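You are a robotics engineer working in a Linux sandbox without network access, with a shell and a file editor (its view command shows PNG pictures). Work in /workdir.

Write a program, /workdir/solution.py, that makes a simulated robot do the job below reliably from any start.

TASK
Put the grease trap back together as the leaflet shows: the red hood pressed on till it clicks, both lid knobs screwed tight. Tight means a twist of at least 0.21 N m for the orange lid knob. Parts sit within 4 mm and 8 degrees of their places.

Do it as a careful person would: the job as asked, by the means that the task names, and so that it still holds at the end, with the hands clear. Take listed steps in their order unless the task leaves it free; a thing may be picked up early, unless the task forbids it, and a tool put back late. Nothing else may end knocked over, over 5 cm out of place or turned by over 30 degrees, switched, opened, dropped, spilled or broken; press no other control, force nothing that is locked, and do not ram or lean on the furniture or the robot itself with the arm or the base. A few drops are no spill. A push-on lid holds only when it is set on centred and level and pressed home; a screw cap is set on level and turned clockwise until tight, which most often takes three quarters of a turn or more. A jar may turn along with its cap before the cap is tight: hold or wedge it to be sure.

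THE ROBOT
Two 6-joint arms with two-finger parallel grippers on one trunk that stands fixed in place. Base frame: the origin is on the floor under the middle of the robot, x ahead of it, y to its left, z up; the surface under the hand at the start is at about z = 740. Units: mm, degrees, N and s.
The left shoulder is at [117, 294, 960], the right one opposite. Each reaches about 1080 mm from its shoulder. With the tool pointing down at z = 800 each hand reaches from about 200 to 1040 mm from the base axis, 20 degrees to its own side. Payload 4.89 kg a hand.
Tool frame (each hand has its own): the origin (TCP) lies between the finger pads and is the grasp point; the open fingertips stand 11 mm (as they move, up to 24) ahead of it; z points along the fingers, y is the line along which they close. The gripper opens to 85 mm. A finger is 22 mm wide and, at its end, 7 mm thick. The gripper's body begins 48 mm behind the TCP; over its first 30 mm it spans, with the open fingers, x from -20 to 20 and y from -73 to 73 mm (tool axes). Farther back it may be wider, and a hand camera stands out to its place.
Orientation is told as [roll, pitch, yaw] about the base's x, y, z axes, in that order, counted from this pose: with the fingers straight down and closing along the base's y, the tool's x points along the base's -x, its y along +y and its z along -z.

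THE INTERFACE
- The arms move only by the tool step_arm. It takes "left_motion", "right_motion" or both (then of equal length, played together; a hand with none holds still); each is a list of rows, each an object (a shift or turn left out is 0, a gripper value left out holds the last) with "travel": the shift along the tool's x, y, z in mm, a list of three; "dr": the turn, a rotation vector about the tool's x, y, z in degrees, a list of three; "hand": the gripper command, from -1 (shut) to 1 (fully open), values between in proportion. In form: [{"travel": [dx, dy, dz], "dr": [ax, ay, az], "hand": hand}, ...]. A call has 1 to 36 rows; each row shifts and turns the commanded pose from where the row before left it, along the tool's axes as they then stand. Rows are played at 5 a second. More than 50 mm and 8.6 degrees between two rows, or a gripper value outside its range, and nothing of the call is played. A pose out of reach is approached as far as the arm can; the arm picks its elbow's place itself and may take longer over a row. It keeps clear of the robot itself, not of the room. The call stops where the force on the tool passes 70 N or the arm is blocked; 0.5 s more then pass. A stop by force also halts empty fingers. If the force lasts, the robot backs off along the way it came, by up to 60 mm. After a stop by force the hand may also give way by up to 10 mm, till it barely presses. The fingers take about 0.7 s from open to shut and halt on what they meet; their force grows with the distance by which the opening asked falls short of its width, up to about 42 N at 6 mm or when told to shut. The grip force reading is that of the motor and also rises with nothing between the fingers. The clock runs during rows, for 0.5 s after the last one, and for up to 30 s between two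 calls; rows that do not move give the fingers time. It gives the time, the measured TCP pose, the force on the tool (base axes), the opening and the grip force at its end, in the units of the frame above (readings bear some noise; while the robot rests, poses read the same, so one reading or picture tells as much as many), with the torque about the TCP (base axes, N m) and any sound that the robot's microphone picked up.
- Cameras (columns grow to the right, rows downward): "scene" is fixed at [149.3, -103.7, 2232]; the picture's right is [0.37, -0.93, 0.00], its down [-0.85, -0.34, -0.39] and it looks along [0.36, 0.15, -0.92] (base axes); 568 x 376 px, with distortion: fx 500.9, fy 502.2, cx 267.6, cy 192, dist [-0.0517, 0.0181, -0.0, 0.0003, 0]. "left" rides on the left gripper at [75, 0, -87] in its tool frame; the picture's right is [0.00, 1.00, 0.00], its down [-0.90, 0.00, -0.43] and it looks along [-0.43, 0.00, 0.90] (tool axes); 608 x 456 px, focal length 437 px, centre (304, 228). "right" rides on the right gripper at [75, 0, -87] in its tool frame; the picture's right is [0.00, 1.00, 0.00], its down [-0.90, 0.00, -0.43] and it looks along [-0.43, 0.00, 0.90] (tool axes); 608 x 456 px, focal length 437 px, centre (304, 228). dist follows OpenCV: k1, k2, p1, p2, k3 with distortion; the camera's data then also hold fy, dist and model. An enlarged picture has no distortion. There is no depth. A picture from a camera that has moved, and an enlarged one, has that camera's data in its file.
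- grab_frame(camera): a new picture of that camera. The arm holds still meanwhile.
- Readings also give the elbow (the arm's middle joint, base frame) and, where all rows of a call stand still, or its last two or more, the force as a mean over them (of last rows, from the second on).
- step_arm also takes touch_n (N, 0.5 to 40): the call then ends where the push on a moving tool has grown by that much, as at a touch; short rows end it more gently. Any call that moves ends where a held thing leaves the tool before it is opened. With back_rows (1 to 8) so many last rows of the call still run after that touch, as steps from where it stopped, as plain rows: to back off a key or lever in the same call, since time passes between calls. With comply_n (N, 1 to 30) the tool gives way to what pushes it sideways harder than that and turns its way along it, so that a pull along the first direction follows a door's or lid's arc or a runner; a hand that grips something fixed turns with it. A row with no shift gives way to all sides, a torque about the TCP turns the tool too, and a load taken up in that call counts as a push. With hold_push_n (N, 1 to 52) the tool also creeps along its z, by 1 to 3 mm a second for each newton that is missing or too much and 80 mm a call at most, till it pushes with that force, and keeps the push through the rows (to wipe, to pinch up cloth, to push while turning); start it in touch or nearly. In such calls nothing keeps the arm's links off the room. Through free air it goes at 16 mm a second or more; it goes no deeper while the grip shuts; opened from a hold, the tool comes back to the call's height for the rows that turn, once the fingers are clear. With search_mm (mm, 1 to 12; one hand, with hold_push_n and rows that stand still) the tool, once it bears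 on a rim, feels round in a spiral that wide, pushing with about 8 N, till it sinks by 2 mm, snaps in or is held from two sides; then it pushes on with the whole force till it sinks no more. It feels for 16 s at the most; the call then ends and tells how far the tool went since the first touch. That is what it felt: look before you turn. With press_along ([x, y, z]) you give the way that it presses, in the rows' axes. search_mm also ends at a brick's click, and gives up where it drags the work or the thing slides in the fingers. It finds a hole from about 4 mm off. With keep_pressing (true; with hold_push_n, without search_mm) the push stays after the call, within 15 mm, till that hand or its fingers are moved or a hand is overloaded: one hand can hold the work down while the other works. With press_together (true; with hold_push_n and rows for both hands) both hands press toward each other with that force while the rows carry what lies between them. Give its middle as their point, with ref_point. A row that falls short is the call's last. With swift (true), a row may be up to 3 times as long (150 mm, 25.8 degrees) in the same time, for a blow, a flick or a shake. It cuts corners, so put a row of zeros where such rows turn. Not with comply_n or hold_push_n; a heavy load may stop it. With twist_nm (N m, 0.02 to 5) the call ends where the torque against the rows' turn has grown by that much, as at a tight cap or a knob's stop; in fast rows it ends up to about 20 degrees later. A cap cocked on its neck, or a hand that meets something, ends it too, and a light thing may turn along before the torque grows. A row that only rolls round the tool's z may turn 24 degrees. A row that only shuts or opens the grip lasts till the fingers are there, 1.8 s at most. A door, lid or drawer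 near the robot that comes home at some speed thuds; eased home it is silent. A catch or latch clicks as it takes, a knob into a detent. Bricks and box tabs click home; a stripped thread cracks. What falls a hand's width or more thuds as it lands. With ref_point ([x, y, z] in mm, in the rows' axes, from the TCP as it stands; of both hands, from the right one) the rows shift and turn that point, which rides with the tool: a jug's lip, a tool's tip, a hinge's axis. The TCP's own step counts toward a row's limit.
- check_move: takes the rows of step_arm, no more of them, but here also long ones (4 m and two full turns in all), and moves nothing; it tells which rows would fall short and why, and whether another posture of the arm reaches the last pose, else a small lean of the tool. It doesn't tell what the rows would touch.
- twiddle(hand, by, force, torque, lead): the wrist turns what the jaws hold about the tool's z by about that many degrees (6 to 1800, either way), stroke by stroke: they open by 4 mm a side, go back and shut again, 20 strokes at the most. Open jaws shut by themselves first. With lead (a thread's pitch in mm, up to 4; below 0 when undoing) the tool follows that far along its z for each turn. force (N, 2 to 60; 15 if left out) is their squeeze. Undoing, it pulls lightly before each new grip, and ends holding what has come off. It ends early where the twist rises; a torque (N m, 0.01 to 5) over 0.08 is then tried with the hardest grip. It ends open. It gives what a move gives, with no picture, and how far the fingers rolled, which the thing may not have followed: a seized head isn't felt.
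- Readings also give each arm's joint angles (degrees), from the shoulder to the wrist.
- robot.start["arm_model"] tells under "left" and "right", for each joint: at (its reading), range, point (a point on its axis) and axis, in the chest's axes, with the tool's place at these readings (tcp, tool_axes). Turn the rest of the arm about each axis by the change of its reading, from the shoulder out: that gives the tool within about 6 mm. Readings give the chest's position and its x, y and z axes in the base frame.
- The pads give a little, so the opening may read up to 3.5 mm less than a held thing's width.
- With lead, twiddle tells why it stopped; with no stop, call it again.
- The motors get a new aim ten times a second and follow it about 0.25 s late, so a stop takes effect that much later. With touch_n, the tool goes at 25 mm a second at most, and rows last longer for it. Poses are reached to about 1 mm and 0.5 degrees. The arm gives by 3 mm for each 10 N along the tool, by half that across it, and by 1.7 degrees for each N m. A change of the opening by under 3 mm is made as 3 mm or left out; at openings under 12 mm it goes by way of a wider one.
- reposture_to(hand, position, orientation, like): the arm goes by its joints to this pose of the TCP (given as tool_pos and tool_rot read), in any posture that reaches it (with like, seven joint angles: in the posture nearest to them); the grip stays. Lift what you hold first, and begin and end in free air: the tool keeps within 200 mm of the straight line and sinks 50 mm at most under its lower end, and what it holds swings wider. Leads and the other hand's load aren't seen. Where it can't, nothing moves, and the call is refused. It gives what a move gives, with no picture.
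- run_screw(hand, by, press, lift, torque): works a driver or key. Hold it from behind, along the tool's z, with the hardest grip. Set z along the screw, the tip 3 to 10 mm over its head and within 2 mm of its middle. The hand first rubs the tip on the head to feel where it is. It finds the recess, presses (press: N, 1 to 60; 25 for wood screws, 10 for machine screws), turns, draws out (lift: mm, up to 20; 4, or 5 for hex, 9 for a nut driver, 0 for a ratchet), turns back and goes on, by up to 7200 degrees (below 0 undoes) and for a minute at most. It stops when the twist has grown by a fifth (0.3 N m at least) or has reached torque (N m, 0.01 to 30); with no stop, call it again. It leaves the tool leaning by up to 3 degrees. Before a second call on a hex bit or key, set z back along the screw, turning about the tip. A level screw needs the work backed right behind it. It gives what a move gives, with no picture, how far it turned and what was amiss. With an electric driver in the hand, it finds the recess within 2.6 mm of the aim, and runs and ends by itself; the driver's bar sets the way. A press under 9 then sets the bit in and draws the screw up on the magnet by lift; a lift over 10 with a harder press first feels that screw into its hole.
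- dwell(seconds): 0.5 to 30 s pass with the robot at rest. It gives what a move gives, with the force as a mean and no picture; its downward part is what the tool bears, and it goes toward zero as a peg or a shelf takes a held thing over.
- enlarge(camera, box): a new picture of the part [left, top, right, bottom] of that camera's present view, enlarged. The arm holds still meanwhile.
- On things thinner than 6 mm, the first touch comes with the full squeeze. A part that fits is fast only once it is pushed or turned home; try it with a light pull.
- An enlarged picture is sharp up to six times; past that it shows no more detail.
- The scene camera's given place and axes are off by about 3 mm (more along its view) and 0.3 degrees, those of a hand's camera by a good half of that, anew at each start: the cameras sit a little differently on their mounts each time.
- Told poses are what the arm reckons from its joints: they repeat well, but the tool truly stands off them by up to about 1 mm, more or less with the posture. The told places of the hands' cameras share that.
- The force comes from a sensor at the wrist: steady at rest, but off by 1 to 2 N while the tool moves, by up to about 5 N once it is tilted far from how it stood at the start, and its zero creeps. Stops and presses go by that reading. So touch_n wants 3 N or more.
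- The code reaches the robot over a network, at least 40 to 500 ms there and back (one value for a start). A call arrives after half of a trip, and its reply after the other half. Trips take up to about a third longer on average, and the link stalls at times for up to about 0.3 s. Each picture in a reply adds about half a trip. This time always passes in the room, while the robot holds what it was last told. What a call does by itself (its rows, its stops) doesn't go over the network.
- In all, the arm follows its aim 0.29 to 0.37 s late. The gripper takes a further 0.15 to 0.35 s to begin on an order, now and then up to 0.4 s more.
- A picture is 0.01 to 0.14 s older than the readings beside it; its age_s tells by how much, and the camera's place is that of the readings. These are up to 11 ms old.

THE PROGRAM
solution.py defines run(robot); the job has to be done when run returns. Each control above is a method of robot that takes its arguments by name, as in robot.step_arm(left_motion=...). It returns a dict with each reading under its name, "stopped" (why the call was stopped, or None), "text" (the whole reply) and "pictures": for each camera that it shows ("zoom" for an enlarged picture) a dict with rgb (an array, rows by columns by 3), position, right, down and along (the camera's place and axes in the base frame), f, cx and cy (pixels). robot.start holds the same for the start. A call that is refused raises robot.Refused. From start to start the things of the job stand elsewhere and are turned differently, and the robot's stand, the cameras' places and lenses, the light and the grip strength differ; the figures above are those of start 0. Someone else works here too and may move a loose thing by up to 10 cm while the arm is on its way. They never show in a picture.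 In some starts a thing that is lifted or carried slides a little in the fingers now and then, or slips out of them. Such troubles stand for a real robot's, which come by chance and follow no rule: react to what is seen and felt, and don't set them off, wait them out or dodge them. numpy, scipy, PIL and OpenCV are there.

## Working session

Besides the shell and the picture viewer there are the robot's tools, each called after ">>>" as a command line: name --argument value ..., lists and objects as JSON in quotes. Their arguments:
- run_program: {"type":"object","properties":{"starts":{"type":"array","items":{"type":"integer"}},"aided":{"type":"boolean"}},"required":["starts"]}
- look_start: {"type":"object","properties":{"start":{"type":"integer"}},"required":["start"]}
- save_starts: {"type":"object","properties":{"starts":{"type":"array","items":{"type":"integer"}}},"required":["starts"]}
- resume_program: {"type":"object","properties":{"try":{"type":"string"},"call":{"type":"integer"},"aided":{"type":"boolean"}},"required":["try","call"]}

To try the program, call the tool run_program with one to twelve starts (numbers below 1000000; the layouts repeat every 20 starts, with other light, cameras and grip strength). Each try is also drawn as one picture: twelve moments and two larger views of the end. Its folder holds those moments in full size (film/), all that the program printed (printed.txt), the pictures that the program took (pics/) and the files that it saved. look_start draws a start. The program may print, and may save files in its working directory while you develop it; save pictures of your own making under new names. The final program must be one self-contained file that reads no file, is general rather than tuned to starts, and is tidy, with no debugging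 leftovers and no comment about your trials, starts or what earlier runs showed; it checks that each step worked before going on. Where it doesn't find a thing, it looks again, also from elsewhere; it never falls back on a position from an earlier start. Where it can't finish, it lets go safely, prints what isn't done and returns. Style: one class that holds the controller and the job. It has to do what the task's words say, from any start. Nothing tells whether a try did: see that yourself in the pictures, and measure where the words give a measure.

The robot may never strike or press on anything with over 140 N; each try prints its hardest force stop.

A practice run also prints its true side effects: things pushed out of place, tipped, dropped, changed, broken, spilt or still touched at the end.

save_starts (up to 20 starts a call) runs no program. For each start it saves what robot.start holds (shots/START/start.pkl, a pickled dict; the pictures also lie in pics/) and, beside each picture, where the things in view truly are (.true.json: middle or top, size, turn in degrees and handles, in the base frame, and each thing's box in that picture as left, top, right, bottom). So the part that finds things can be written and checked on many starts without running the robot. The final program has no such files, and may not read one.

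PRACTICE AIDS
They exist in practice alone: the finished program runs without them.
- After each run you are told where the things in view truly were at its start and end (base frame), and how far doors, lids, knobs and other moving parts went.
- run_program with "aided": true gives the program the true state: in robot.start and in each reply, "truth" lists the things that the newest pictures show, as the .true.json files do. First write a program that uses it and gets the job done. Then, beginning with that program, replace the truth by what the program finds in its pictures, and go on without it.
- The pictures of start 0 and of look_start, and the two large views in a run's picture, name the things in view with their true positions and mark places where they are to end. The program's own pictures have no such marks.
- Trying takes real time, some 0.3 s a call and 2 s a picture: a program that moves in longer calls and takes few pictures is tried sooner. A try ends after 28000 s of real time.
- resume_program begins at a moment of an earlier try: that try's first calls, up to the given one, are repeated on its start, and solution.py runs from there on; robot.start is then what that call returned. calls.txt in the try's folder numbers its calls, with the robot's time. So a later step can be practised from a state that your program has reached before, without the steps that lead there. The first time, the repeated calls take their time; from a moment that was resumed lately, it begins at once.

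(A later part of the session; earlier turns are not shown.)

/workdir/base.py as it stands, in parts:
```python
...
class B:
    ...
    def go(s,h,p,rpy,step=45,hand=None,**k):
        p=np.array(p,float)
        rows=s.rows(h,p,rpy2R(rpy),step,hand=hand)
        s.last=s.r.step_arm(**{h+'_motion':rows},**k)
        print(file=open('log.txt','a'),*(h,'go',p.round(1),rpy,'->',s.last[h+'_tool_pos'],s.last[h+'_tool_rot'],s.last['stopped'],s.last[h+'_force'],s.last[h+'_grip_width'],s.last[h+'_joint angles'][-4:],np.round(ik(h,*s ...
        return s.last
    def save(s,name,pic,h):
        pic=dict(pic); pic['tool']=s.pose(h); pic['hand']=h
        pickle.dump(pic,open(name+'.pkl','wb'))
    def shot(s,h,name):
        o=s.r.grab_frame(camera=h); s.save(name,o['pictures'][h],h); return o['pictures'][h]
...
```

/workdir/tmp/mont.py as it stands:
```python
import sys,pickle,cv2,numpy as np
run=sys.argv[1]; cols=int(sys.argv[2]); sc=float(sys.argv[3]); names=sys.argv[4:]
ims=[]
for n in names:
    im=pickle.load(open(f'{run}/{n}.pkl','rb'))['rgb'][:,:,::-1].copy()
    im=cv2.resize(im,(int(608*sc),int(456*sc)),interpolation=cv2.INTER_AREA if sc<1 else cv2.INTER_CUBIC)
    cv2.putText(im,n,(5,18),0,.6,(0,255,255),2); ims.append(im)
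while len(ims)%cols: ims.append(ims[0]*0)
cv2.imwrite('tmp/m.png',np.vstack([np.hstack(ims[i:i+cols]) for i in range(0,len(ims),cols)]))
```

View /workdir/tmp/m.png

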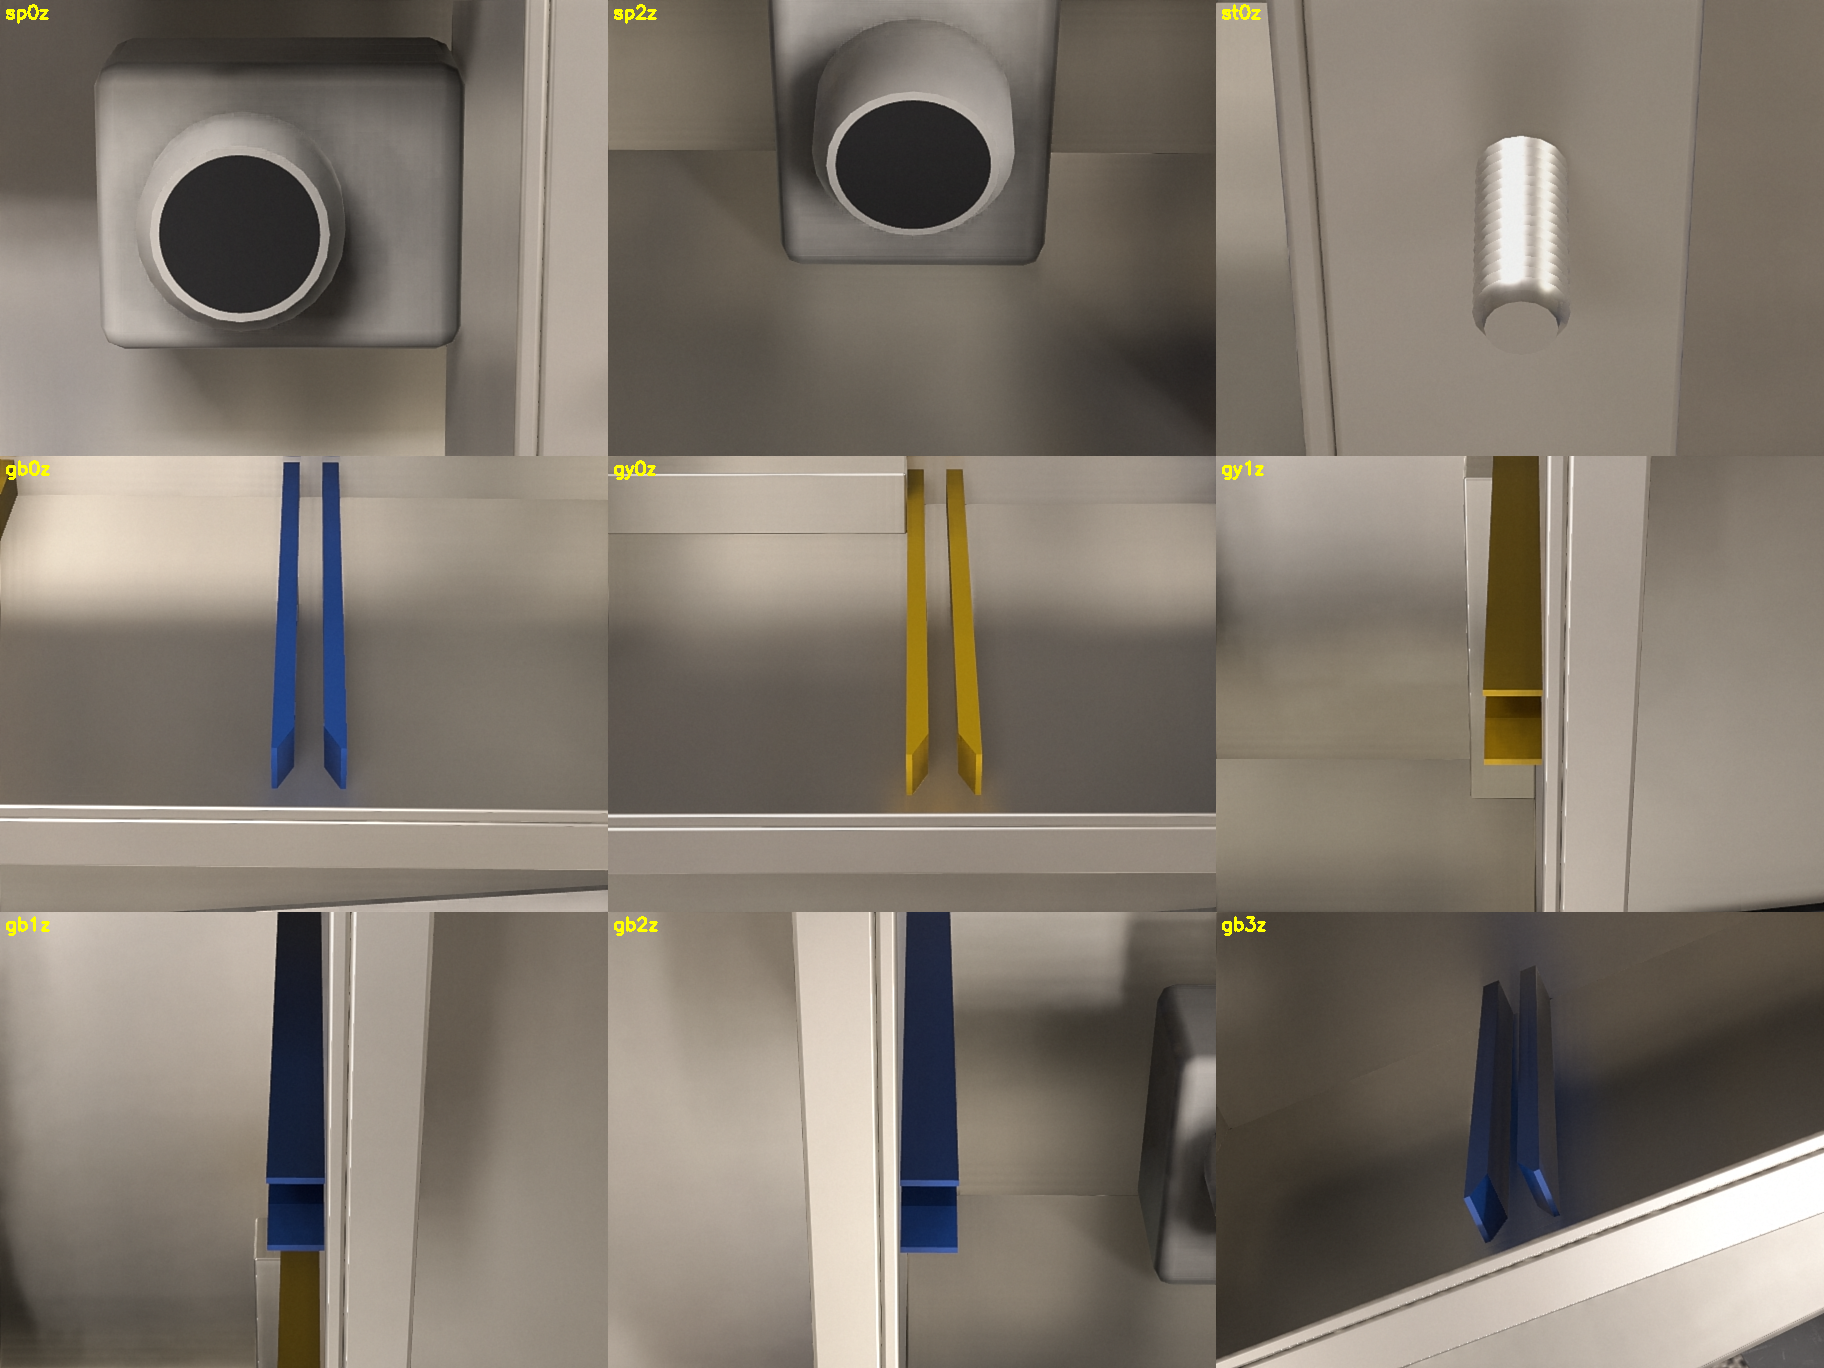

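```bash
cd /workdir; cat > tmp/tri.py <<'EOF'
import pickle,cv2,numpy as np
from scipy.spatial.transform import Rotation as Rot
from scipy.optimize import least_squares
L=lambda n,run='runs/007_start0': pickle.load(open(f'{run}/{n}.pkl','rb'))
def cam(p,c):
    R=np.array([p['right'],p['down'],p['along']]).T
    return p['position']+R@c[:3], R@Rot.from_rotvec(c[3:]/1000).as_matrix()
def proj(p,c,X):
    o,R=cam(p,c); q=(np.atleast_2d(X)-o)@R
    return np.c_[p['f']*q[:,0]/q[:,2]+p['cx']-.5,p['f']*q[:,1]/q[:,2]+p['cy']-.5]
def back(p,c,uv,z):
    o,R=cam(p,c); d=R@np.array([(uv[0]+.5-p['cx'])/p['f'],(uv[1]+.5-p['cy'])/p['f'],1]); return o+d*(z-o[2])/d[2]
def disc(p,X):
    g=cv2.cvtColor(p['rgb'],cv2.COLOR_RGB2GRAY); uv=proj(p,np.zeros(6),X)[0].astype(int)
    n,lab=cv2.connectedComponents((g<g[uv[1],uv[0]]+40).astype(np.uint8)); m=(lab==lab[uv[1],uv[0]]).astype(np.uint8)
    cs=max(cv2.findContours(m,cv2.RETR_EXTERNAL,cv2.CHAIN_APPROX_NONE)[0],key=len); return cv2.fitEllipse(cs)
if __name__=='__main__':
    obs={'sp':{}}
    for n in 'sp0z sp1z sp2z T0 T1 T2 T3'.split():
        try:
            e=disc(L(n),[653,166,808]); print(n,np.round(e[0],1),np.round(e[1],1))
            if max(e[1])<200: obs['sp'][n]=e[0]
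        except Exception as ex: print(n,'x')
    obs['b-']={'gb0z':(274,292),'gb2z':(350,271)}
    obs['b+']={'gb0z':(344,292),'gb1z':(267,268),'gb2z':(349,338)}
    obs['b-']['gb1z']=(268,335)
    obs['y-']={'gy0z':(301,300),'gy1z':(269,305)}
    obs['y+']={'gy0z':(371,300),'gy1z':(268,237)}
    P={n:L(n) for o in obs.values() for n in o}
    x0=np.r_[np.zeros(6),np.tile([660,100,840.],len(obs))]
    def f(x):
        r=[x[:3]/2*.2,x[3:6]/3*.2]
        for i,o in enumerate(obs.values()):
            for n,uv in o.items(): r.append((proj(P[n],x[:6],x[6+3*i:9+3*i])[0]-uv)*280/P[n]['f'])
        return np.concatenate(r)
    s=least_squares(f,x0); print(s.x[:6].round(2),np.abs(s.fun[6:]).max())
    c=s.x[:6]; a=np.radians(83); M=np.array([[np.cos(a),np.sin(a),0],[-np.sin(a),np.cos(a),0],[0,0,1]]); C=np.array([641,68,740])
    for i,k in enumerate(obs): print(k,(M@(s.x[6+3*i:9+3*i]-C)).round(1))
    np.save('tmp/c.npy',c)
    B=lambda n,uv,z: print(n,uv,(M@(back(L(n),c,uv,z+740)-C)).round(1))
    zs=s.x[8]-740
    for uv in[(160,234),(320,234),(150,234),(329,234)]: B('sp0z',uv,zs)
    zg=s.x[11]-740
    for uv in[(274,331),(344,331)]: B('gb0z',uv,zg)
    for uv in [(294,283),(323,283)]: B('gb0z',uv,zg-8)
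    for uv in [(300,350),(300,365),(300,411)]: B('gb0z',uv,137)
    for uv in [(268,328),(343,328)]: B('st0z',uv,155)
EOF
python3 tmp/tri.py; python3 tmp/mont.py runs/007_start0 2 1.3 T0 T1 T2 T3
```

```text
sp0z [239.3 233.7] [156.2 159.6]
sp1z [303.3 291. ] [157.2 159.1]
sp2z [303.5 227.5] [529.4 732.4]
T0 [401.4 156.6] [23.8 25.7]
T1 [303.5  76.1] [27.5 29. ]
T2 [303.6 261.1] [20.1 23.3]
T3 [293.  242.5] [473.8 610.2]
[ 0.4  -1.58  0.15 -0.84 -1.91 -1.88] 0.08369288310496237
sp [88.8 -0.7 61.3]
b- [ 38.6 -72.8 128.6]
b+ [ 51.1 -72.8 128.6]
y- [-41.4 -72.8 128.6]
y+ [-28.8 -72.8 128.7]
sp0z (160, 234) [76.7 -0.6 61.3]
sp0z (320, 234) [101.3  -0.7  61.3]
sp0z (150, 234) [75.1 -0.6 61.3]
sp0z (329, 234) [102.7  -0.7  61.3]
gb0z (274, 331) [ 38.5 -81.3 128.6]
gb0z (344, 331) [ 51.3 -81.2 128.6]
gb0z (294, 283) [ 42.1 -76.2 120.6]
gb0z (323, 283) [ 47.4 -76.1 120.6]
gb0z (300, 350) [ 43.4 -79.4 137. ]
gb0z (300, 365) [ 43.4 -82.7 137. ]
gb0z (300, 411) [ 43.4 -93.2 137. ]
st0z (268, 328) [143.   -0.5 155. ]
st0z (343, 328) [149.1  -0.5 155. ]
```

View /workdir/tmp/m.png

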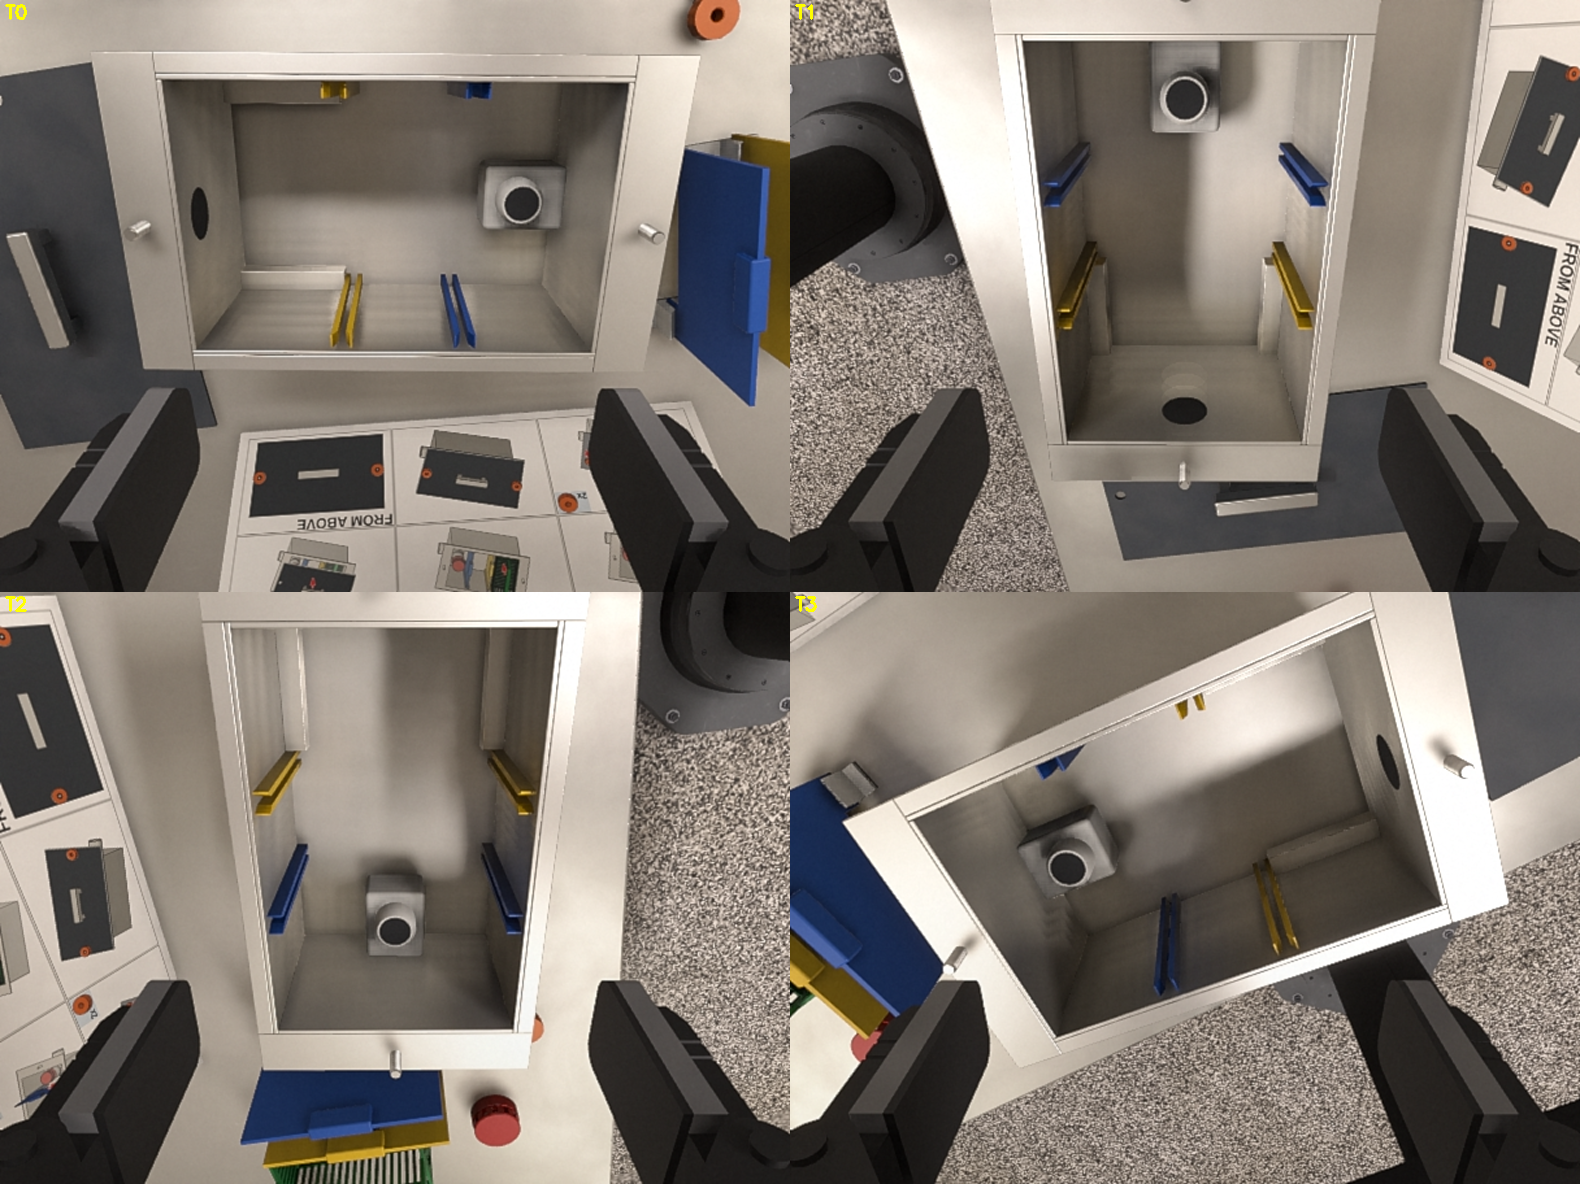

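```bash
cd /workdir; cat base.py > solution.py; cat >> solution.py <<'EOF'
def run(robot):
    b=B(robot)
    def P(t,o): print(t,o['time_s'],o['left_tool_pos'],o['left_tool_rot'],o['left_force'],o['left_wrist_torque'],o['left_grip_width'],o['stopped'])
    b.go('right',[500,-400,1100],[0,0,0])
    P('go',b.go('left',[700,450,1000],[0,0,0]))
    for i in range(2): b.last=robot.dwell(seconds=.5); P('dw',b.last)
    for i in range(2): b.last=robot.step_arm(left_motion=[{}]); P('zero',b.last)
    for i in range(3): P('fix',b.go('left',[700,450,1000],[0,0,0]))
    for i in range(4): b.last=robot.step_arm(left_motion=[{'travel':[0,0,5]}]); P('z5',b.last)
    for i in range(3): b.last=robot.step_arm(left_motion=[{'travel':[0,0,-10]}]*4+[{}]); P('z-40',b.last)
    for i in range(2): b.last=robot.step_arm(left_motion=[{'travel':[0,0,30]}]*2+[{}]*2); P('z60',b.last)
    for i in range(3): b.last=robot.step_arm(left_motion=[{'travel':[0.3,0,0]}]); P('x.3',b.last)
    b.go('left',[600,620,1100],[0,0,0])
    for w in (1,.5,.2,0,-.3,-.6,-1):
        b.last=robot.step_arm(left_motion=[{'hand':w}]); print(w,b.last['time_s'],b.last['left_grip_width'],b.last['left_grip_force']); b.shot('left',f'g{w}')
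    print(robot.check_move(left_motion=[{'travel':[-500,0,0]}])['text'])
EOF
```

```text
(no output)
```

>>> run_program --starts '[0]' --aided true

```text
start 0: the program ran to its end; ended at 43 s after 37 calls; force stops 0; side effects: none; picture: runs/008_start0/film.png
truly, at the start (base frame, mm): steel grease trap middle [641.0, 68.0, 817.0], turned 83.0 degrees; yellow weir plate middle [709.0, 337.0, 800.0], turned -87.0 degrees; blue baffle middle [712.0, 287.0, 809.0], turned -87.0 degrees; green strainer basket middle [733.0, 433.0, 792.0], turned 96.0 degrees; white standpipe middle [768.0, 555.0, 769.0], turned 116.0 degrees; grey trap lid middle [684.0, -225.0, 759.0], turned 1.0 degrees; red pipe hood middle [580.0, 427.0, 753.0], turned 165.0 degrees; orange lid knob middle [544.0, 308.0, 748.0], turned -120.0 degrees; orange lid knob middle [755.0, -416.0, 748.0], turned -174.0 degrees; blue stacking post middle [670.0, 680.0, 775.0], turned -90.0 degrees; red clip middle [600.0, 675.0, 752.0], turned -90.0 degrees; blue stacking post middle [740.0, 680.0, 775.0], turned -90.0 degrees; yellow divider middle [665.0, 746.0, 776.0], turned 0.0 degrees; baffle stand middle [710.0, 312.0, 756.0], turned -87.0 degrees; yellow divider middle [665.0, 782.0, 776.0], turned 0.0 degrees; yellow divider middle [665.0, 818.0, 776.0], turned 0.0 degrees
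truly, at the end (base frame, mm): steel grease trap middle [641.0, 68.0, 817.0], turned 83.0 degrees; yellow weir plate middle [709.0, 337.0, 800.0], turned -87.0 degrees; blue baffle middle [712.0, 287.0, 809.0], turned -87.0 degrees; green strainer basket middle [733.0, 433.0, 792.0], turned 96.0 degrees; white standpipe middle [768.0, 555.0, 769.0], turned 116.0 degrees; grey trap lid middle [684.0, -225.0, 759.0], turned 1.0 degrees; red pipe hood middle [580.0, 427.0, 753.0], turned 165.0 degrees; orange lid knob middle [544.0, 308.0, 748.0], turned -120.0 degrees; orange lid knob middle [755.0, -416.0, 748.0], turned -174.0 degrees; blue stacking post middle [670.0, 680.0, 775.0], turned -90.0 degrees; red clip middle [600.0, 675.0, 752.0], turned -90.0 degrees; yellow divider middle [665.0, 746.0, 776.0], turned 0.0 degrees; blue stacking post middle [740.0, 680.0, 775.0], turned -90.0 degrees; yellow divider middle [665.0, 782.0, 776.0], turned 0.0 degrees; yellow divider middle [665.0, 818.0, 776.0], turned 0.0 degrees; divider stand middle [665.0, 800.0, 753.0], turned -90.0 degrees
go 4.3 [700.0, 449.8, 999.7] [0.0, 0.1, 0.0] [-0.7, -0.5, -0.1] [0.08, -0.1, -0.02] 85.3 None
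dw 5.5 [699.9, 450.0, 999.8] [0.0, 0.0, 0.0] [-0.6, -0.5, 0.2] [0.1, -0.09, -0.02] 85.3 None
dw 6.7 [699.9, 450.1, 999.7] [0.0, 0.0, 0.0] [-0.9, -0.5, 0.1] [0.09, -0.12, -0.02] 85.3 None
zero 7.8 [699.8, 450.1, 999.7] [0.0, 0.0, 0.0] [-0.6, -0.4, 0.2] [0.08, -0.09, -0.01] 85.3 None
zero 8.8 [699.9, 450.1, 999.7] [0.0, 0.0, 0.0] [-0.7, -0.4, 0.5] [0.08, -0.11, -0.02] 85.3 None
fix 9.9 [699.8, 450.1, 999.7] [0.0, 0.0, 0.0] [-0.5, -0.2, 0.0] [0.05, -0.08, -0.02] 85.3 None
fix 10.9 [699.8, 450.0, 1000.8] [0.0, 0.0, 0.0] [-0.1, -0.4, 0.2] [0.09, -0.02, -0.01] 85.3 None
fix 12.0 [700.0, 450.0, 1000.0] [0.0, 0.0, 0.0] [-0.4, -0.2, 0.1] [0.05, -0.06, -0.01] 85.3 None
z5 13.1 [700.0, 450.1, 994.7] [0.0, 0.0, 0.0] [-0.7, -0.7, 0.4] [0.12, -0.08, 0.0] 85.3 None
z5 14.2 [700.1, 450.0, 989.5] [0.0, 0.0, 0.0] [-0.6, -0.6, 0.1] [0.1, -0.09, 0.0] 85.3 None
z5 15.2 [699.9, 450.0, 984.4] [0.0, 0.0, 0.0] [-0.3, -0.4, 0.1] [0.07, -0.05, 0.0] 85.3 None
z5 16.3 [700.1, 449.6, 979.5] [0.0, 0.0, 0.0] [-0.4, -0.2, 0.5] [0.04, -0.08, -0.01] 85.3 None
z-40 18.2 [700.4, 449.7, 1019.5] [0.0, 0.0, 0.0] [-0.7, -0.4, -0.1] [0.07, -0.09, -0.01] 85.3 None
z-40 20.2 [700.3, 449.9, 1059.4] [0.0, 0.0, 0.0] [-0.3, -0.5, -0.2] [0.09, -0.07, -0.01] 85.3 None
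z-40 22.1 [700.4, 449.8, 1099.6] [0.0, 0.0, 0.0] [-0.1, -0.4, -0.5] [0.08, -0.02, -0.01] 85.3 None
z60 23.7 [700.2, 449.7, 1039.2] [0.0, 0.0, 0.0] [-0.5, -0.1, -0.2] [0.04, -0.09, 0.01] 85.3 None
z60 25.4 [700.4, 449.7, 979.5] [0.0, 0.0, 0.0] [-0.4, -0.1, 0.6] [0.05, -0.08, 0.01] 85.3 None
x.3 26.5 [699.5, 449.6, 979.6] [0.0, 0.0, 0.0] [-0.5, -0.1, 0.4] [0.05, -0.09, 0.01] 85.3 None
x.3 27.6 [699.5, 449.6, 979.5] [0.0, 0.0, 0.0] [-0.5, 0.0, 0.1] [0.04, -0.08, 0.01] 85.3 None
x.3 28.6 [699.5, 449.6, 979.5] [0.0, 0.0, 0.0] [-0.6, 0.0, 0.4] [0.04, -0.1, 0.01] 85.3 None
1 31.8 85.3 0.0
0.5 33.8 64.4 0.0
0.2 35.5 51.3 0.0
0 37.3 42.3 0.1
-0.3 39.0 30.4 0.0
-0.6 41.0 17.1 0.1
-1 42.8 0.0 30.5
left hand would fall short: row 1 (row 1: joint 3 at its end (1 is at the shoulder); short by 230.0 mm and 0.0 degrees; no clear posture reaches the last pose from here)
```

```bash
cd /workdir; head -12 runs/008_start0/printed.txt; python3 tmp/mont.py runs/008_start0 3 .7 g1 g0.5 g0 g-0.3 g-0.6 g-1
```

```text
go 4.3 [700.0, 449.8, 999.7] [0.0, 0.1, 0.0] [-0.7, -0.5, -0.1] [0.08, -0.1, -0.02] 85.3 None
dw 5.5 [699.9, 450.0, 999.8] [0.0, 0.0, 0.0] [-0.6, -0.5, 0.2] [0.1, -0.09, -0.02] 85.3 None
dw 6.7 [699.9, 450.1, 999.7] [0.0, 0.0, 0.0] [-0.9, -0.5, 0.1] [0.09, -0.12, -0.02] 85.3 None
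zero 7.8 [699.8, 450.1, 999.7] [0.0, 0.0, 0.0] [-0.6, -0.4, 0.2] [0.08, -0.09, -0.01] 85.3 None
zero 8.8 [699.9, 450.1, 999.7] [0.0, 0.0, 0.0] [-0.7, -0.4, 0.5] [0.08, -0.11, -0.02] 85.3 None
fix 9.9 [699.8, 450.1, 999.7] [0.0, 0.0, 0.0] [-0.5, -0.2, 0.0] [0.05, -0.08, -0.02] 85.3 None
fix 10.9 [699.8, 450.0, 1000.8] [0.0, 0.0, 0.0] [-0.1, -0.4, 0.2] [0.09, -0.02, -0.01] 85.3 None
fix 12.0 [700.0, 450.0, 1000.0] [0.0, 0.0, 0.0] [-0.4, -0.2, 0.1] [0.05, -0.06, -0.01] 85.3 None
z5 13.1 [700.0, 450.1, 994.7] [0.0, 0.0, 0.0] [-0.7, -0.7, 0.4] [0.12, -0.08, 0.0] 85.3 None
z5 14.2 [700.1, 450.0, 989.5] [0.0, 0.0, 0.0] [-0.6, -0.6, 0.1] [0.1, -0.09, 0.0] 85.3 None
z5 15.2 [699.9, 450.0, 984.4] [0.0, 0.0, 0.0] [-0.3, -0.4, 0.1] [0.07, -0.05, 0.0] 85.3 None
z5 16.3 [700.1, 449.6, 979.5] [0.0, 0.0, 0.0] [-0.4, -0.2, 0.5] [0.04, -0.08, -0.01] 85.3 None
```

View /workdir/tmp/m.png

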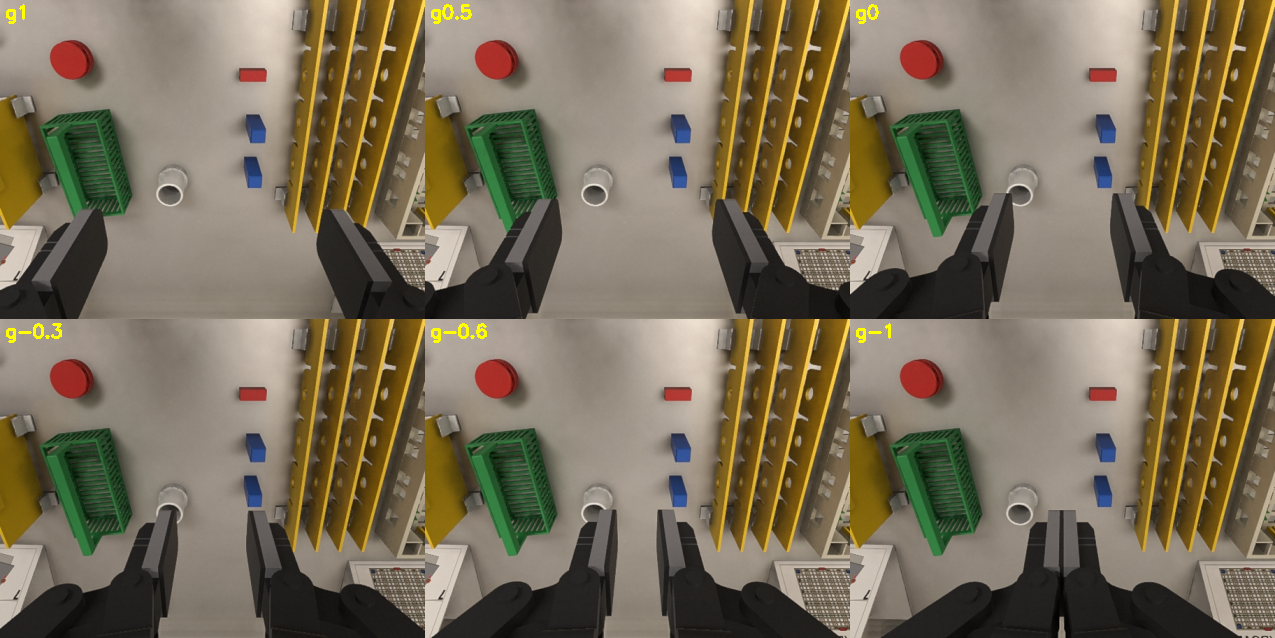

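```bash
cd /workdir; cat base.py > solution.py; cat >> solution.py <<'EOF'
def run(robot):
    b=B(robot)
    def P(t,h,o=None):
        o=o or b.last; b.last=o
        extra=[l for l in o['text'].split('\n') if not l.startswith(('left','right','time','chest'))]
        print(t,o['time_s'],o[h+'_tool_pos'],o[h+'_force'],o[h+'_wrist_torque'],o[h+'_grip_width'],o[h+'_grip_force'],o['stopped'],extra)
    a=np.radians(83); u=np.array([np.cos(a),np.sin(a),0]); v=np.array([-u[1],u[0],0]); c=np.array([641,68,0.])-.5*v
    W=lambda x,y,z: c+x*u+y*v+[0,0,z]
    G=lambda w: w/42.5-1
    def step(h,rows,**k): b.last=robot.step_arm(**{h+'_motion':rows},**k); return b.last
    def fine(h,p,yaw):
        b.go(h,p,[0,0,yaw]); b.go(h,p,[0,0,yaw])
    def pick(n,h,x,y,z,yaw,w,up):
        b.go(h,[x,y,up],[0,0,yaw],hand=G(w)); fine(h,[x,y,z+45],yaw); b.go(h,[x,y,z],[0,0,yaw],step=15); P(n+' at',h)
        P(n+' grip',h,step(h,[{'hand':-1}])); b.shot(h,n+'g')
        b.go(h,[x,y,up],[0,0,yaw],step=25); P(n+' up',h,robot.dwell(seconds=.5)); b.shot(h,n+'u')
    def put(n,h,p,yaw,up,zlow,w,f=6,push=None):
        b.go(h,[p[0],p[1],up],[0,0,yaw]); fine(h,p,yaw); P(n+' over',h); b.shot(h,n+'o')
        b.go(h,[p[0],p[1],zlow],[0,0,yaw],step=5,touch_n=f); P(n+' touch',h); b.shot(h,n+'t')
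        if push:
            for F in push: P(n+' push%d'%F,h,step(h,[{}]*5,hold_push_n=F))
        if w:
            P(n+' open',h,step(h,[{'hand':G(w)}])); b.go(h,[p[0],p[1],up],[0,0,yaw]); b.shot(h,n+'e')
    b.go('right',[500,-400,1100],[0,0,0])
    pick('pipe','left',768,555,793,0,65,1000)
    put('pipe','left',W(89,0,870),83,1000,820,55,push=[10,20])
    pick('hood','left',580,427,765,0,70,1000)
    put('hood','left',W(89,0,885),83,1000,840,62,push=[10,20,30])
    pick('blue','left',712,287,873,3,35,1030)
    put('blue','left',W(45,0,1012),-7,1030,850,30)
    pick('yel','left',709,337,855,3,35,1030)
    put('yel','left',W(-35,0,995),-7,1030,835,30)
    pick('bask','left',733,433,850,6,40,1030)
    put('bask','left',W(-85,0,1000),-7,1030,840,35)
    b.go('left',[544,308,1050],[0,0,0])
    b.go('right',[684,-225,1000],[0,0,0])
    pick('lid','right',684,-225,784,1,40,980)
    put('lid','right',W(0,0,950),83,980,900,40)
    b.go('right',[600,-300,1050],[0,0,0])
    pick('knob','left',544,308,766,0,55,980)
    put('knob','left',W(146,0,930),0,980,895,None,f=4)
    for i in range(3):
        P('tw','left',step('left',[{'dr':[0,0,20]}]*4,hold_push_n=5,twist_nm=.2))
    b.shot('left','knob2')
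EOF
```

```text
(no output)
```

>>> run_program --starts '[0]' --aided true

```text
start 0: the program ran to its end; ended at 206 s after 136 calls; force stops 0; side effects: trap thumb nut is still touched; picture: runs/009_start0/film.png
truly, at the start (base frame, mm): steel grease trap middle [641.0, 68.0, 817.0], turned 83.0 degrees; yellow weir plate middle [709.0, 337.0, 800.0], turned -87.0 degrees; blue baffle middle [712.0, 287.0, 809.0], turned -87.0 degrees; green strainer basket middle [733.0, 433.0, 792.0], turned 96.0 degrees; white standpipe middle [768.0, 555.0, 769.0], turned 116.0 degrees; grey trap lid middle [684.0, -225.0, 759.0], turned 1.0 degrees; red pipe hood middle [580.0, 427.0, 753.0], turned 165.0 degrees; orange lid knob middle [544.0, 308.0, 748.0], turned -120.0 degrees; orange lid knob middle [755.0, -416.0, 748.0], turned -174.0 degrees; blue stacking post middle [670.0, 680.0, 775.0], turned -90.0 degrees; red clip middle [600.0, 675.0, 752.0], turned -90.0 degrees; blue stacking post middle [740.0, 680.0, 775.0], turned -90.0 degrees; yellow divider middle [665.0, 746.0, 776.0], turned 0.0 degrees; baffle stand middle [710.0, 312.0, 756.0], turned -87.0 degrees; yellow divider middle [665.0, 782.0, 776.0], turned 0.0 degrees; yellow divider middle [665.0, 818.0, 776.0], turned 0.0 degrees
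truly, at the end (base frame, mm): steel grease trap middle [641.0, 68.0, 817.0], turned 83.0 degrees; white standpipe middle [768.0, 555.0, 769.0], turned 125.0 degrees; grey trap lid middle [642.0, 69.0, 894.0], turned 83.0 degrees; red pipe hood middle [607.0, 508.0, 753.0], turned 170.0 degrees; orange lid knob middle [659.0, 213.0, 892.0], turned 57.0 degrees; orange lid knob middle [755.0, -416.0, 748.0], turned -174.0 degrees; baffle stand middle [710.0, 312.0, 756.0], turned -87.0 degrees; leaflet middle [956.0, 102.0, 873.0], turned -92.0 degrees
er 139.1 [630.9, -16.3, 999.5] [-0.1, 0.2, -0.2] [0.02, -0.02, 0.0] 13.9 41.8 None []
bask touch 145.5 [631.2, -15.7, 876.8] [0.0, -0.7, 0.5] [0.11, -0.06, 0.0] 13.9 41.9 stopped in row 27 (left hand): the force on the tool changed by as much as was asked; the commanded pose now lies on the row's line, as far along as the tool got ["stopped in row 27 (left hand): the force on the tool changed by as much as was asked; the commanded pose now lies on the row's line, as far along as the tool got"]
bask open 147.2 [631.3, -15.8, 876.7] [0.0, -0.1, 0.8] [0.03, 0.01, 0.0] 34.8 0.0 None []
lid at 162.0 [684.1, -225.2, 783.7] [-1.0, -0.1, 0.0] [0.02, -0.15, 0.0] 40.0 0.0 None []
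lid grip 163.6 [684.0, -225.2, 783.7] [-0.9, -0.1, 1.6] [0.02, 0.15, 0.02] 18.0 41.5 None []
lid up 167.6 [684.9, -224.2, 979.4] [-0.3, -0.2, -3.6] [0.04, -0.05, 0.0] 18.0 41.8 None []
lid over 173.1 [641.7, 67.9, 950.0] [-0.5, 0.1, -3.1] [0.0, -0.08, 0.0] 18.0 42.0 None []
lid touch 176.0 [642.0, 67.8, 918.5] [0.0, 0.0, -2.6] [0.02, -0.05, 0.01] 18.0 42.1 stopped in row 10 (right hand): the force on the tool changed by as much as was asked; the commanded pose now lies on the row's line, as far along as the tool got ["stopped in row 10 (right hand): the force on the tool changed by as much as was asked; the commanded pose now lies on the row's line, as far along as the tool got"]
lid open 177.7 [642.0, 67.8, 918.5] [-0.1, -0.3, 0.2] [0.04, -0.03, 0.0] 40.3 0.0 None []
knob at 188.7 [544.1, 307.6, 765.5] [-0.5, -0.2, 0.8] [0.05, -0.06, -0.01] 54.8 0.0 None []
knob grip 190.4 [544.0, 307.6, 765.5] [-0.1, 0.1, 0.9] [0.02, -0.01, -0.01] 31.9 41.5 None []
knob up 194.6 [544.3, 309.5, 980.0] [-0.1, 0.5, 0.2] [-0.05, -0.01, -0.02] 31.9 41.8 None []
knob over 198.8 [659.0, 212.5, 930.2] [-0.4, 0.2, 0.6] [-0.01, -0.06, 0.0] 31.9 41.4 None []
knob touch 201.2 [658.7, 213.5, 909.0] [-0.5, -0.1, 1.3] [0.05, -0.07, 0.02] 31.9 41.4 stopped in row 7 (left hand): the force on the tool changed by as much as was asked; the commanded pose now lies on the row's line, as far along as the tool got ["stopped in row 7 (left hand): the force on the tool changed by as much as was asked; the commanded pose now lies on the row's line, as far along as the tool got"]
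tw 203.2 [659.0, 213.8, 908.7] [-2.3, 2.9, 5.5] [0.02, -0.01, 0.03] 31.9 42.0 None []
tw 204.9 [659.1, 213.4, 908.6] [0.8, 3.7, 5.0] [-0.03, 0.05, 0.02] 31.9 42.0 None []
tw 206.1 [659.1, 213.2, 908.5] [0.0, 4.3, 5.0] [-0.23, -0.05, 0.02] 31.9 42.1 None []
```

```bash
cd /workdir; head -32 runs/009_start0/printed.txt
```

```text
pipe at 8.8 [767.8, 554.9, 793.3] [-0.2, -0.2, -0.1] [0.05, -0.04, 0.0] 65.2 0.0 None []
pipe grip 10.5 [767.8, 554.9, 793.5] [-0.3, -0.5, 0.3] [0.07, -0.03, 0.01] 40.0 42.1 None []
pipe up 14.6 [767.8, 554.7, 994.4] [-0.7, -0.4, -0.4] [0.07, -0.11, -0.01] 0.0 33.9 None []
pipe over 20.9 [651.8, 155.8, 869.8] [-0.5, -0.1, -0.1] [0.04, -0.08, 0.0] 0.0 34.2 None []
pipe touch 24.1 [652.5, 157.2, 825.8] [0.1, -0.2, 1.0] [0.03, -0.03, 0.01] 0.0 32.1 stopped in row 10 (left hand): the force on the tool changed by as much as was asked; the commanded pose now lies on the row's line, as far along as the tool got ["stopped in row 10 (left hand): the force on the tool changed by as much as was asked; the commanded pose now lies on the row's line, as far along as the tool got"]
pipe push10 26.2 [652.5, 157.2, 825.7] [-2.3, 0.9, 9.0] [0.03, 0.05, 0.01] 0.0 31.9 None []
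pipe push20 28.1 [652.5, 157.2, 825.7] [-5.5, 1.5, 20.2] [0.1, 0.08, 0.02] 0.0 31.7 None []
pipe open 30.4 [652.3, 157.2, 824.9] [-0.6, 0.1, 0.0] [0.01, -0.09, 0.0] 55.7 0.0 None []
hood at 39.9 [580.6, 426.5, 765.5] [-0.6, 0.1, 0.3] [0.0, -0.1, 0.0] 70.5 0.0 None []
hood grip 41.7 [580.6, 426.5, 765.3] [-1.0, -0.1, 0.1] [0.03, -0.16, 0.0] 0.0 30.7 None []
hood up 46.1 [580.4, 426.7, 1000.7] [-1.0, 0.1, -0.5] [0.0, -0.14, -0.01] 0.0 30.6 None []
hood over 52.0 [652.4, 155.8, 885.0] [-0.5, 0.1, -0.4] [0.0, -0.08, 0.01] 0.0 30.7 None []
hood touch 55.1 [652.3, 155.4, 840.2] [-0.1, -0.1, 0.0] [0.04, -0.02, 0.01] 0.0 30.5 None []
hood push10 57.3 [652.1, 156.1, 825.8] [-2.9, 1.2, 11.5] [-0.03, -0.01, 0.0] 0.0 32.1 None []
hood push20 59.4 [652.1, 156.1, 825.8] [-4.6, 1.3, 18.4] [0.05, 0.05, -0.01] 0.0 32.0 None []
hood push30 61.2 [652.1, 156.1, 825.8] [-7.7, 2.9, 29.4] [-0.02, 0.1, 0.01] 0.0 32.1 None []
hood open 64.1 [652.4, 156.3, 826.0] [-0.2, 0.1, 0.1] [0.01, -0.04, 0.01] 62.1 0.1 None []
blue at 73.0 [712.1, 286.9, 873.1] [-0.4, 0.5, 0.4] [-0.04, -0.06, 0.0] 35.1 0.0 None []
blue grip 74.6 [712.2, 286.8, 873.3] [-0.2, 0.1, 1.0] [-0.02, -0.09, -0.01] 11.9 41.6 None []
blue up 78.4 [712.1, 287.5, 1029.4] [-0.3, -0.1, -1.2] [0.04, -0.05, -0.01] 11.9 42.2 None []
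blue over 82.7 [647.1, 111.7, 1011.8] [-0.1, 0.0, 0.0] [0.01, -0.01, -0.01] 11.9 41.7 None []
blue touch 89.6 [647.9, 112.2, 878.3] [0.2, -0.1, 1.5] [0.01, -0.01, -0.02] 11.9 41.9 stopped in row 30 (left hand): the force on the tool changed by as much as was asked; the commanded pose now lies on the row's line, as far along as the tool got ["stopped in row 30 (left hand): the force on the tool changed by as much as was asked; the commanded pose now lies on the row's line, as far along as the tool got"]
blue open 91.5 [647.8, 112.3, 878.4] [0.3, 0.2, 0.6] [-0.01, 0.03, -0.01] 29.9 0.0 None []
yel at 99.8 [709.2, 336.8, 855.3] [-0.6, 0.4, 0.3] [-0.03, -0.1, 0.01] 34.8 0.0 None []
yel grip 101.4 [709.1, 336.7, 855.3] [-0.8, 0.4, 0.2] [-0.01, -0.13, 0.02] 11.9 42.3 None []
yel up 105.2 [708.7, 337.6, 1030.3] [-0.5, 0.3, -1.1] [-0.01, -0.08, -0.02] 11.9 41.7 None []
yel over 109.9 [637.7, 33.0, 994.0] [-0.4, -0.2, -0.6] [0.04, -0.05, 0.02] 11.9 41.9 None []
yel touch 117.0 [636.9, 33.1, 853.4] [0.7, 1.2, 2.1] [0.07, 0.02, -0.03] 11.9 41.7 stopped in row 31 (left hand): the force on the tool changed by as much as was asked; the commanded pose now lies on the row's line, as far along as the tool got ["stopped in row 31 (left hand): the force on the tool changed by as much as was asked; the commanded pose now lies on the row's line, as far along as the tool got"]
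yel open 118.7 [637.4, 32.3, 853.2] [-0.2, 0.3, 0.6] [-0.04, -0.02, 0.0] 29.6 0.0 None []
bask at 128.0 [733.8, 433.4, 849.0] [-0.3, -0.3, 0.1] [0.05, -0.05, -0.01] 40.9 0.0 None []
bask grip 129.7 [733.8, 433.5, 849.3] [-0.2, 0.2, 0.6] [0.02, -0.07, -0.01] 13.9 42.4 None []
bask up 133.6 [732.9, 433.2, 1030.2] [0.1, 0.3, -0.7] [-0.01, 0.01, -0.02] 13.9 41.4 None []
```

```bash
cd /workdir; sed -n 5,7p runs/009_start0/log.txt; grep -n "stopped" runs/009_start0/log.txt | cut -c1-330; sed -n 5,10p runs/009_start0/calls.txt; python3 tmp/mont.py runs/009_start0 4 .7 pipeg pipeu blueu blueo bluet basku basko baskt lidu lido knobu knobt
```

```text
left go [768. 555. 793.] [0, 0, 0] -> [767.8, 554.9, 793.3] [0.0, 0.0, 0.0] None [-0.2, -0.2, -0.1] 65.2 [82.9, 126.4, 90.0, -21.5] [612.6  21.5 -21.5]
left go [ 768.  555. 1000.] [0, 0, 0] -> [767.8, 554.6, 994.4] [0.0, -0.1, 0.0] stopped in row 9 (left hand): the held thing left the tool; the commanded pose is now the measured one [-0.5, 0.0, -0.3] 0.0 [70.5, 102.5, 90.0, -21.5] [667.3  21.5 -21.5]
left go [ 652.3  156.3 1000. ] [0, 0, 83] -> [652.0, 156.3, 999.7] [-0.1, 0.0, 83.0] None [-0.4, 0.0, 0.4] 0.0 [84.9, 106.9, 90.0, 95.0] [603.4 -12.1  95.1]
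6:left go [ 768.  555. 1000.] [0, 0, 0] -> [767.8, 554.6, 994.4] [0.0, -0.1, 0.0] stopped in row 9 (left hand): the held thing left the tool; the commanded pose is now the measured one [-0.5, 0.0, -0.3] 0.0 [70.5, 102.5, 90.0, -21.5] [667.3  21.5 -21.5]
10:left go [652.3 156.3 820. ] [0, 0, 83] -> [652.5, 157.2, 825.8] [0.0, 0.1, 82.9] stopped in row 10 (left hand): the force on the tool changed by as much as was asked; the commanded pose now lies on the row's line, as far along as the tool got [0.1, -0.2, 1.0] 0.0 [96.4, 129.3, 89.9, 94.9] [544.8 -12.   94.9]
30:left go [647.  112.6 850. ] [0, 0, -7] -> [647.9, 112.2, 878.3] [0.3, 0.0, -7.1] stopped in row 30 (left hand): the force on the tool changed by as much as was asked; the commanded pose now lies on the row's line, as far along as the tool got [0.2, -0.1, 1.5] 11.9 [91.0, 121.6, 90.3, 9.0] [573.3 -16.1   9. ]
40:left go [637.2  33.2 835. ] [0, 0, -7] -> [636.9, 33.1, 853.4] [-0.1, -0.2, -7.2] stopped in row 31 (left hand): the force on the tool changed by as much as was asked; the commanded pose now lies on the row's line, as far along as the tool got [0.7, 1.2, 2.1] 11.9 [86.3, 122.4, 89.9, 15.5] [596.1 -22.7  15.5]
50:left go [631.1 -16.4 840. ] [0, 0, -7] -> [631.2, -15.7, 876.8] [0.0, -0.2, -7.0] stopped in row 27 (left hand): the force on the tool changed by as much as was asked; the commanded pose now lies on the row's line, as far along as the tool got [0.0, -0.7, 0.5] 13.9 [80.2, 117.5, 90.1, 19.6] [625.5 -26.6  19.6]
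62:right go [641.5  67.9 900. ] [0, 0, 83] -> [642.0, 67.8, 918.5] [-0.1, -0.1, 83.0] stopped in row 10 (right hand): the force on the tool changed by as much as was asked; the commanded pose now lies on the row's line, as far along as the tool got [0.0, 0.0, -2.6] 18.0 [68.1, 108.5, 90.0, -53.2] [677.2  29.8 -53.2]
73:left go [659.3 212.9 895. ] [0, 0, 0] -> [658.7, 213.5, 909.0] [0.1, -0.1, -0.2] stopped in row 7 (left hand): the force on the tool changed by as much as was asked; the commanded pose now lies on the row's line, as far along as the tool got [-0.5, -0.1, 1.3] 31.9 [94.9, 119.8, 90.1, 6.7] [552.7  -6.9   6.7]
5 8.8 s step_arm
6 10.5 s step_arm
7 10.7 s grab_frame
8 13.3 s step_arm
9 14.6 s dwell
10 14.8 s grab_frame
```

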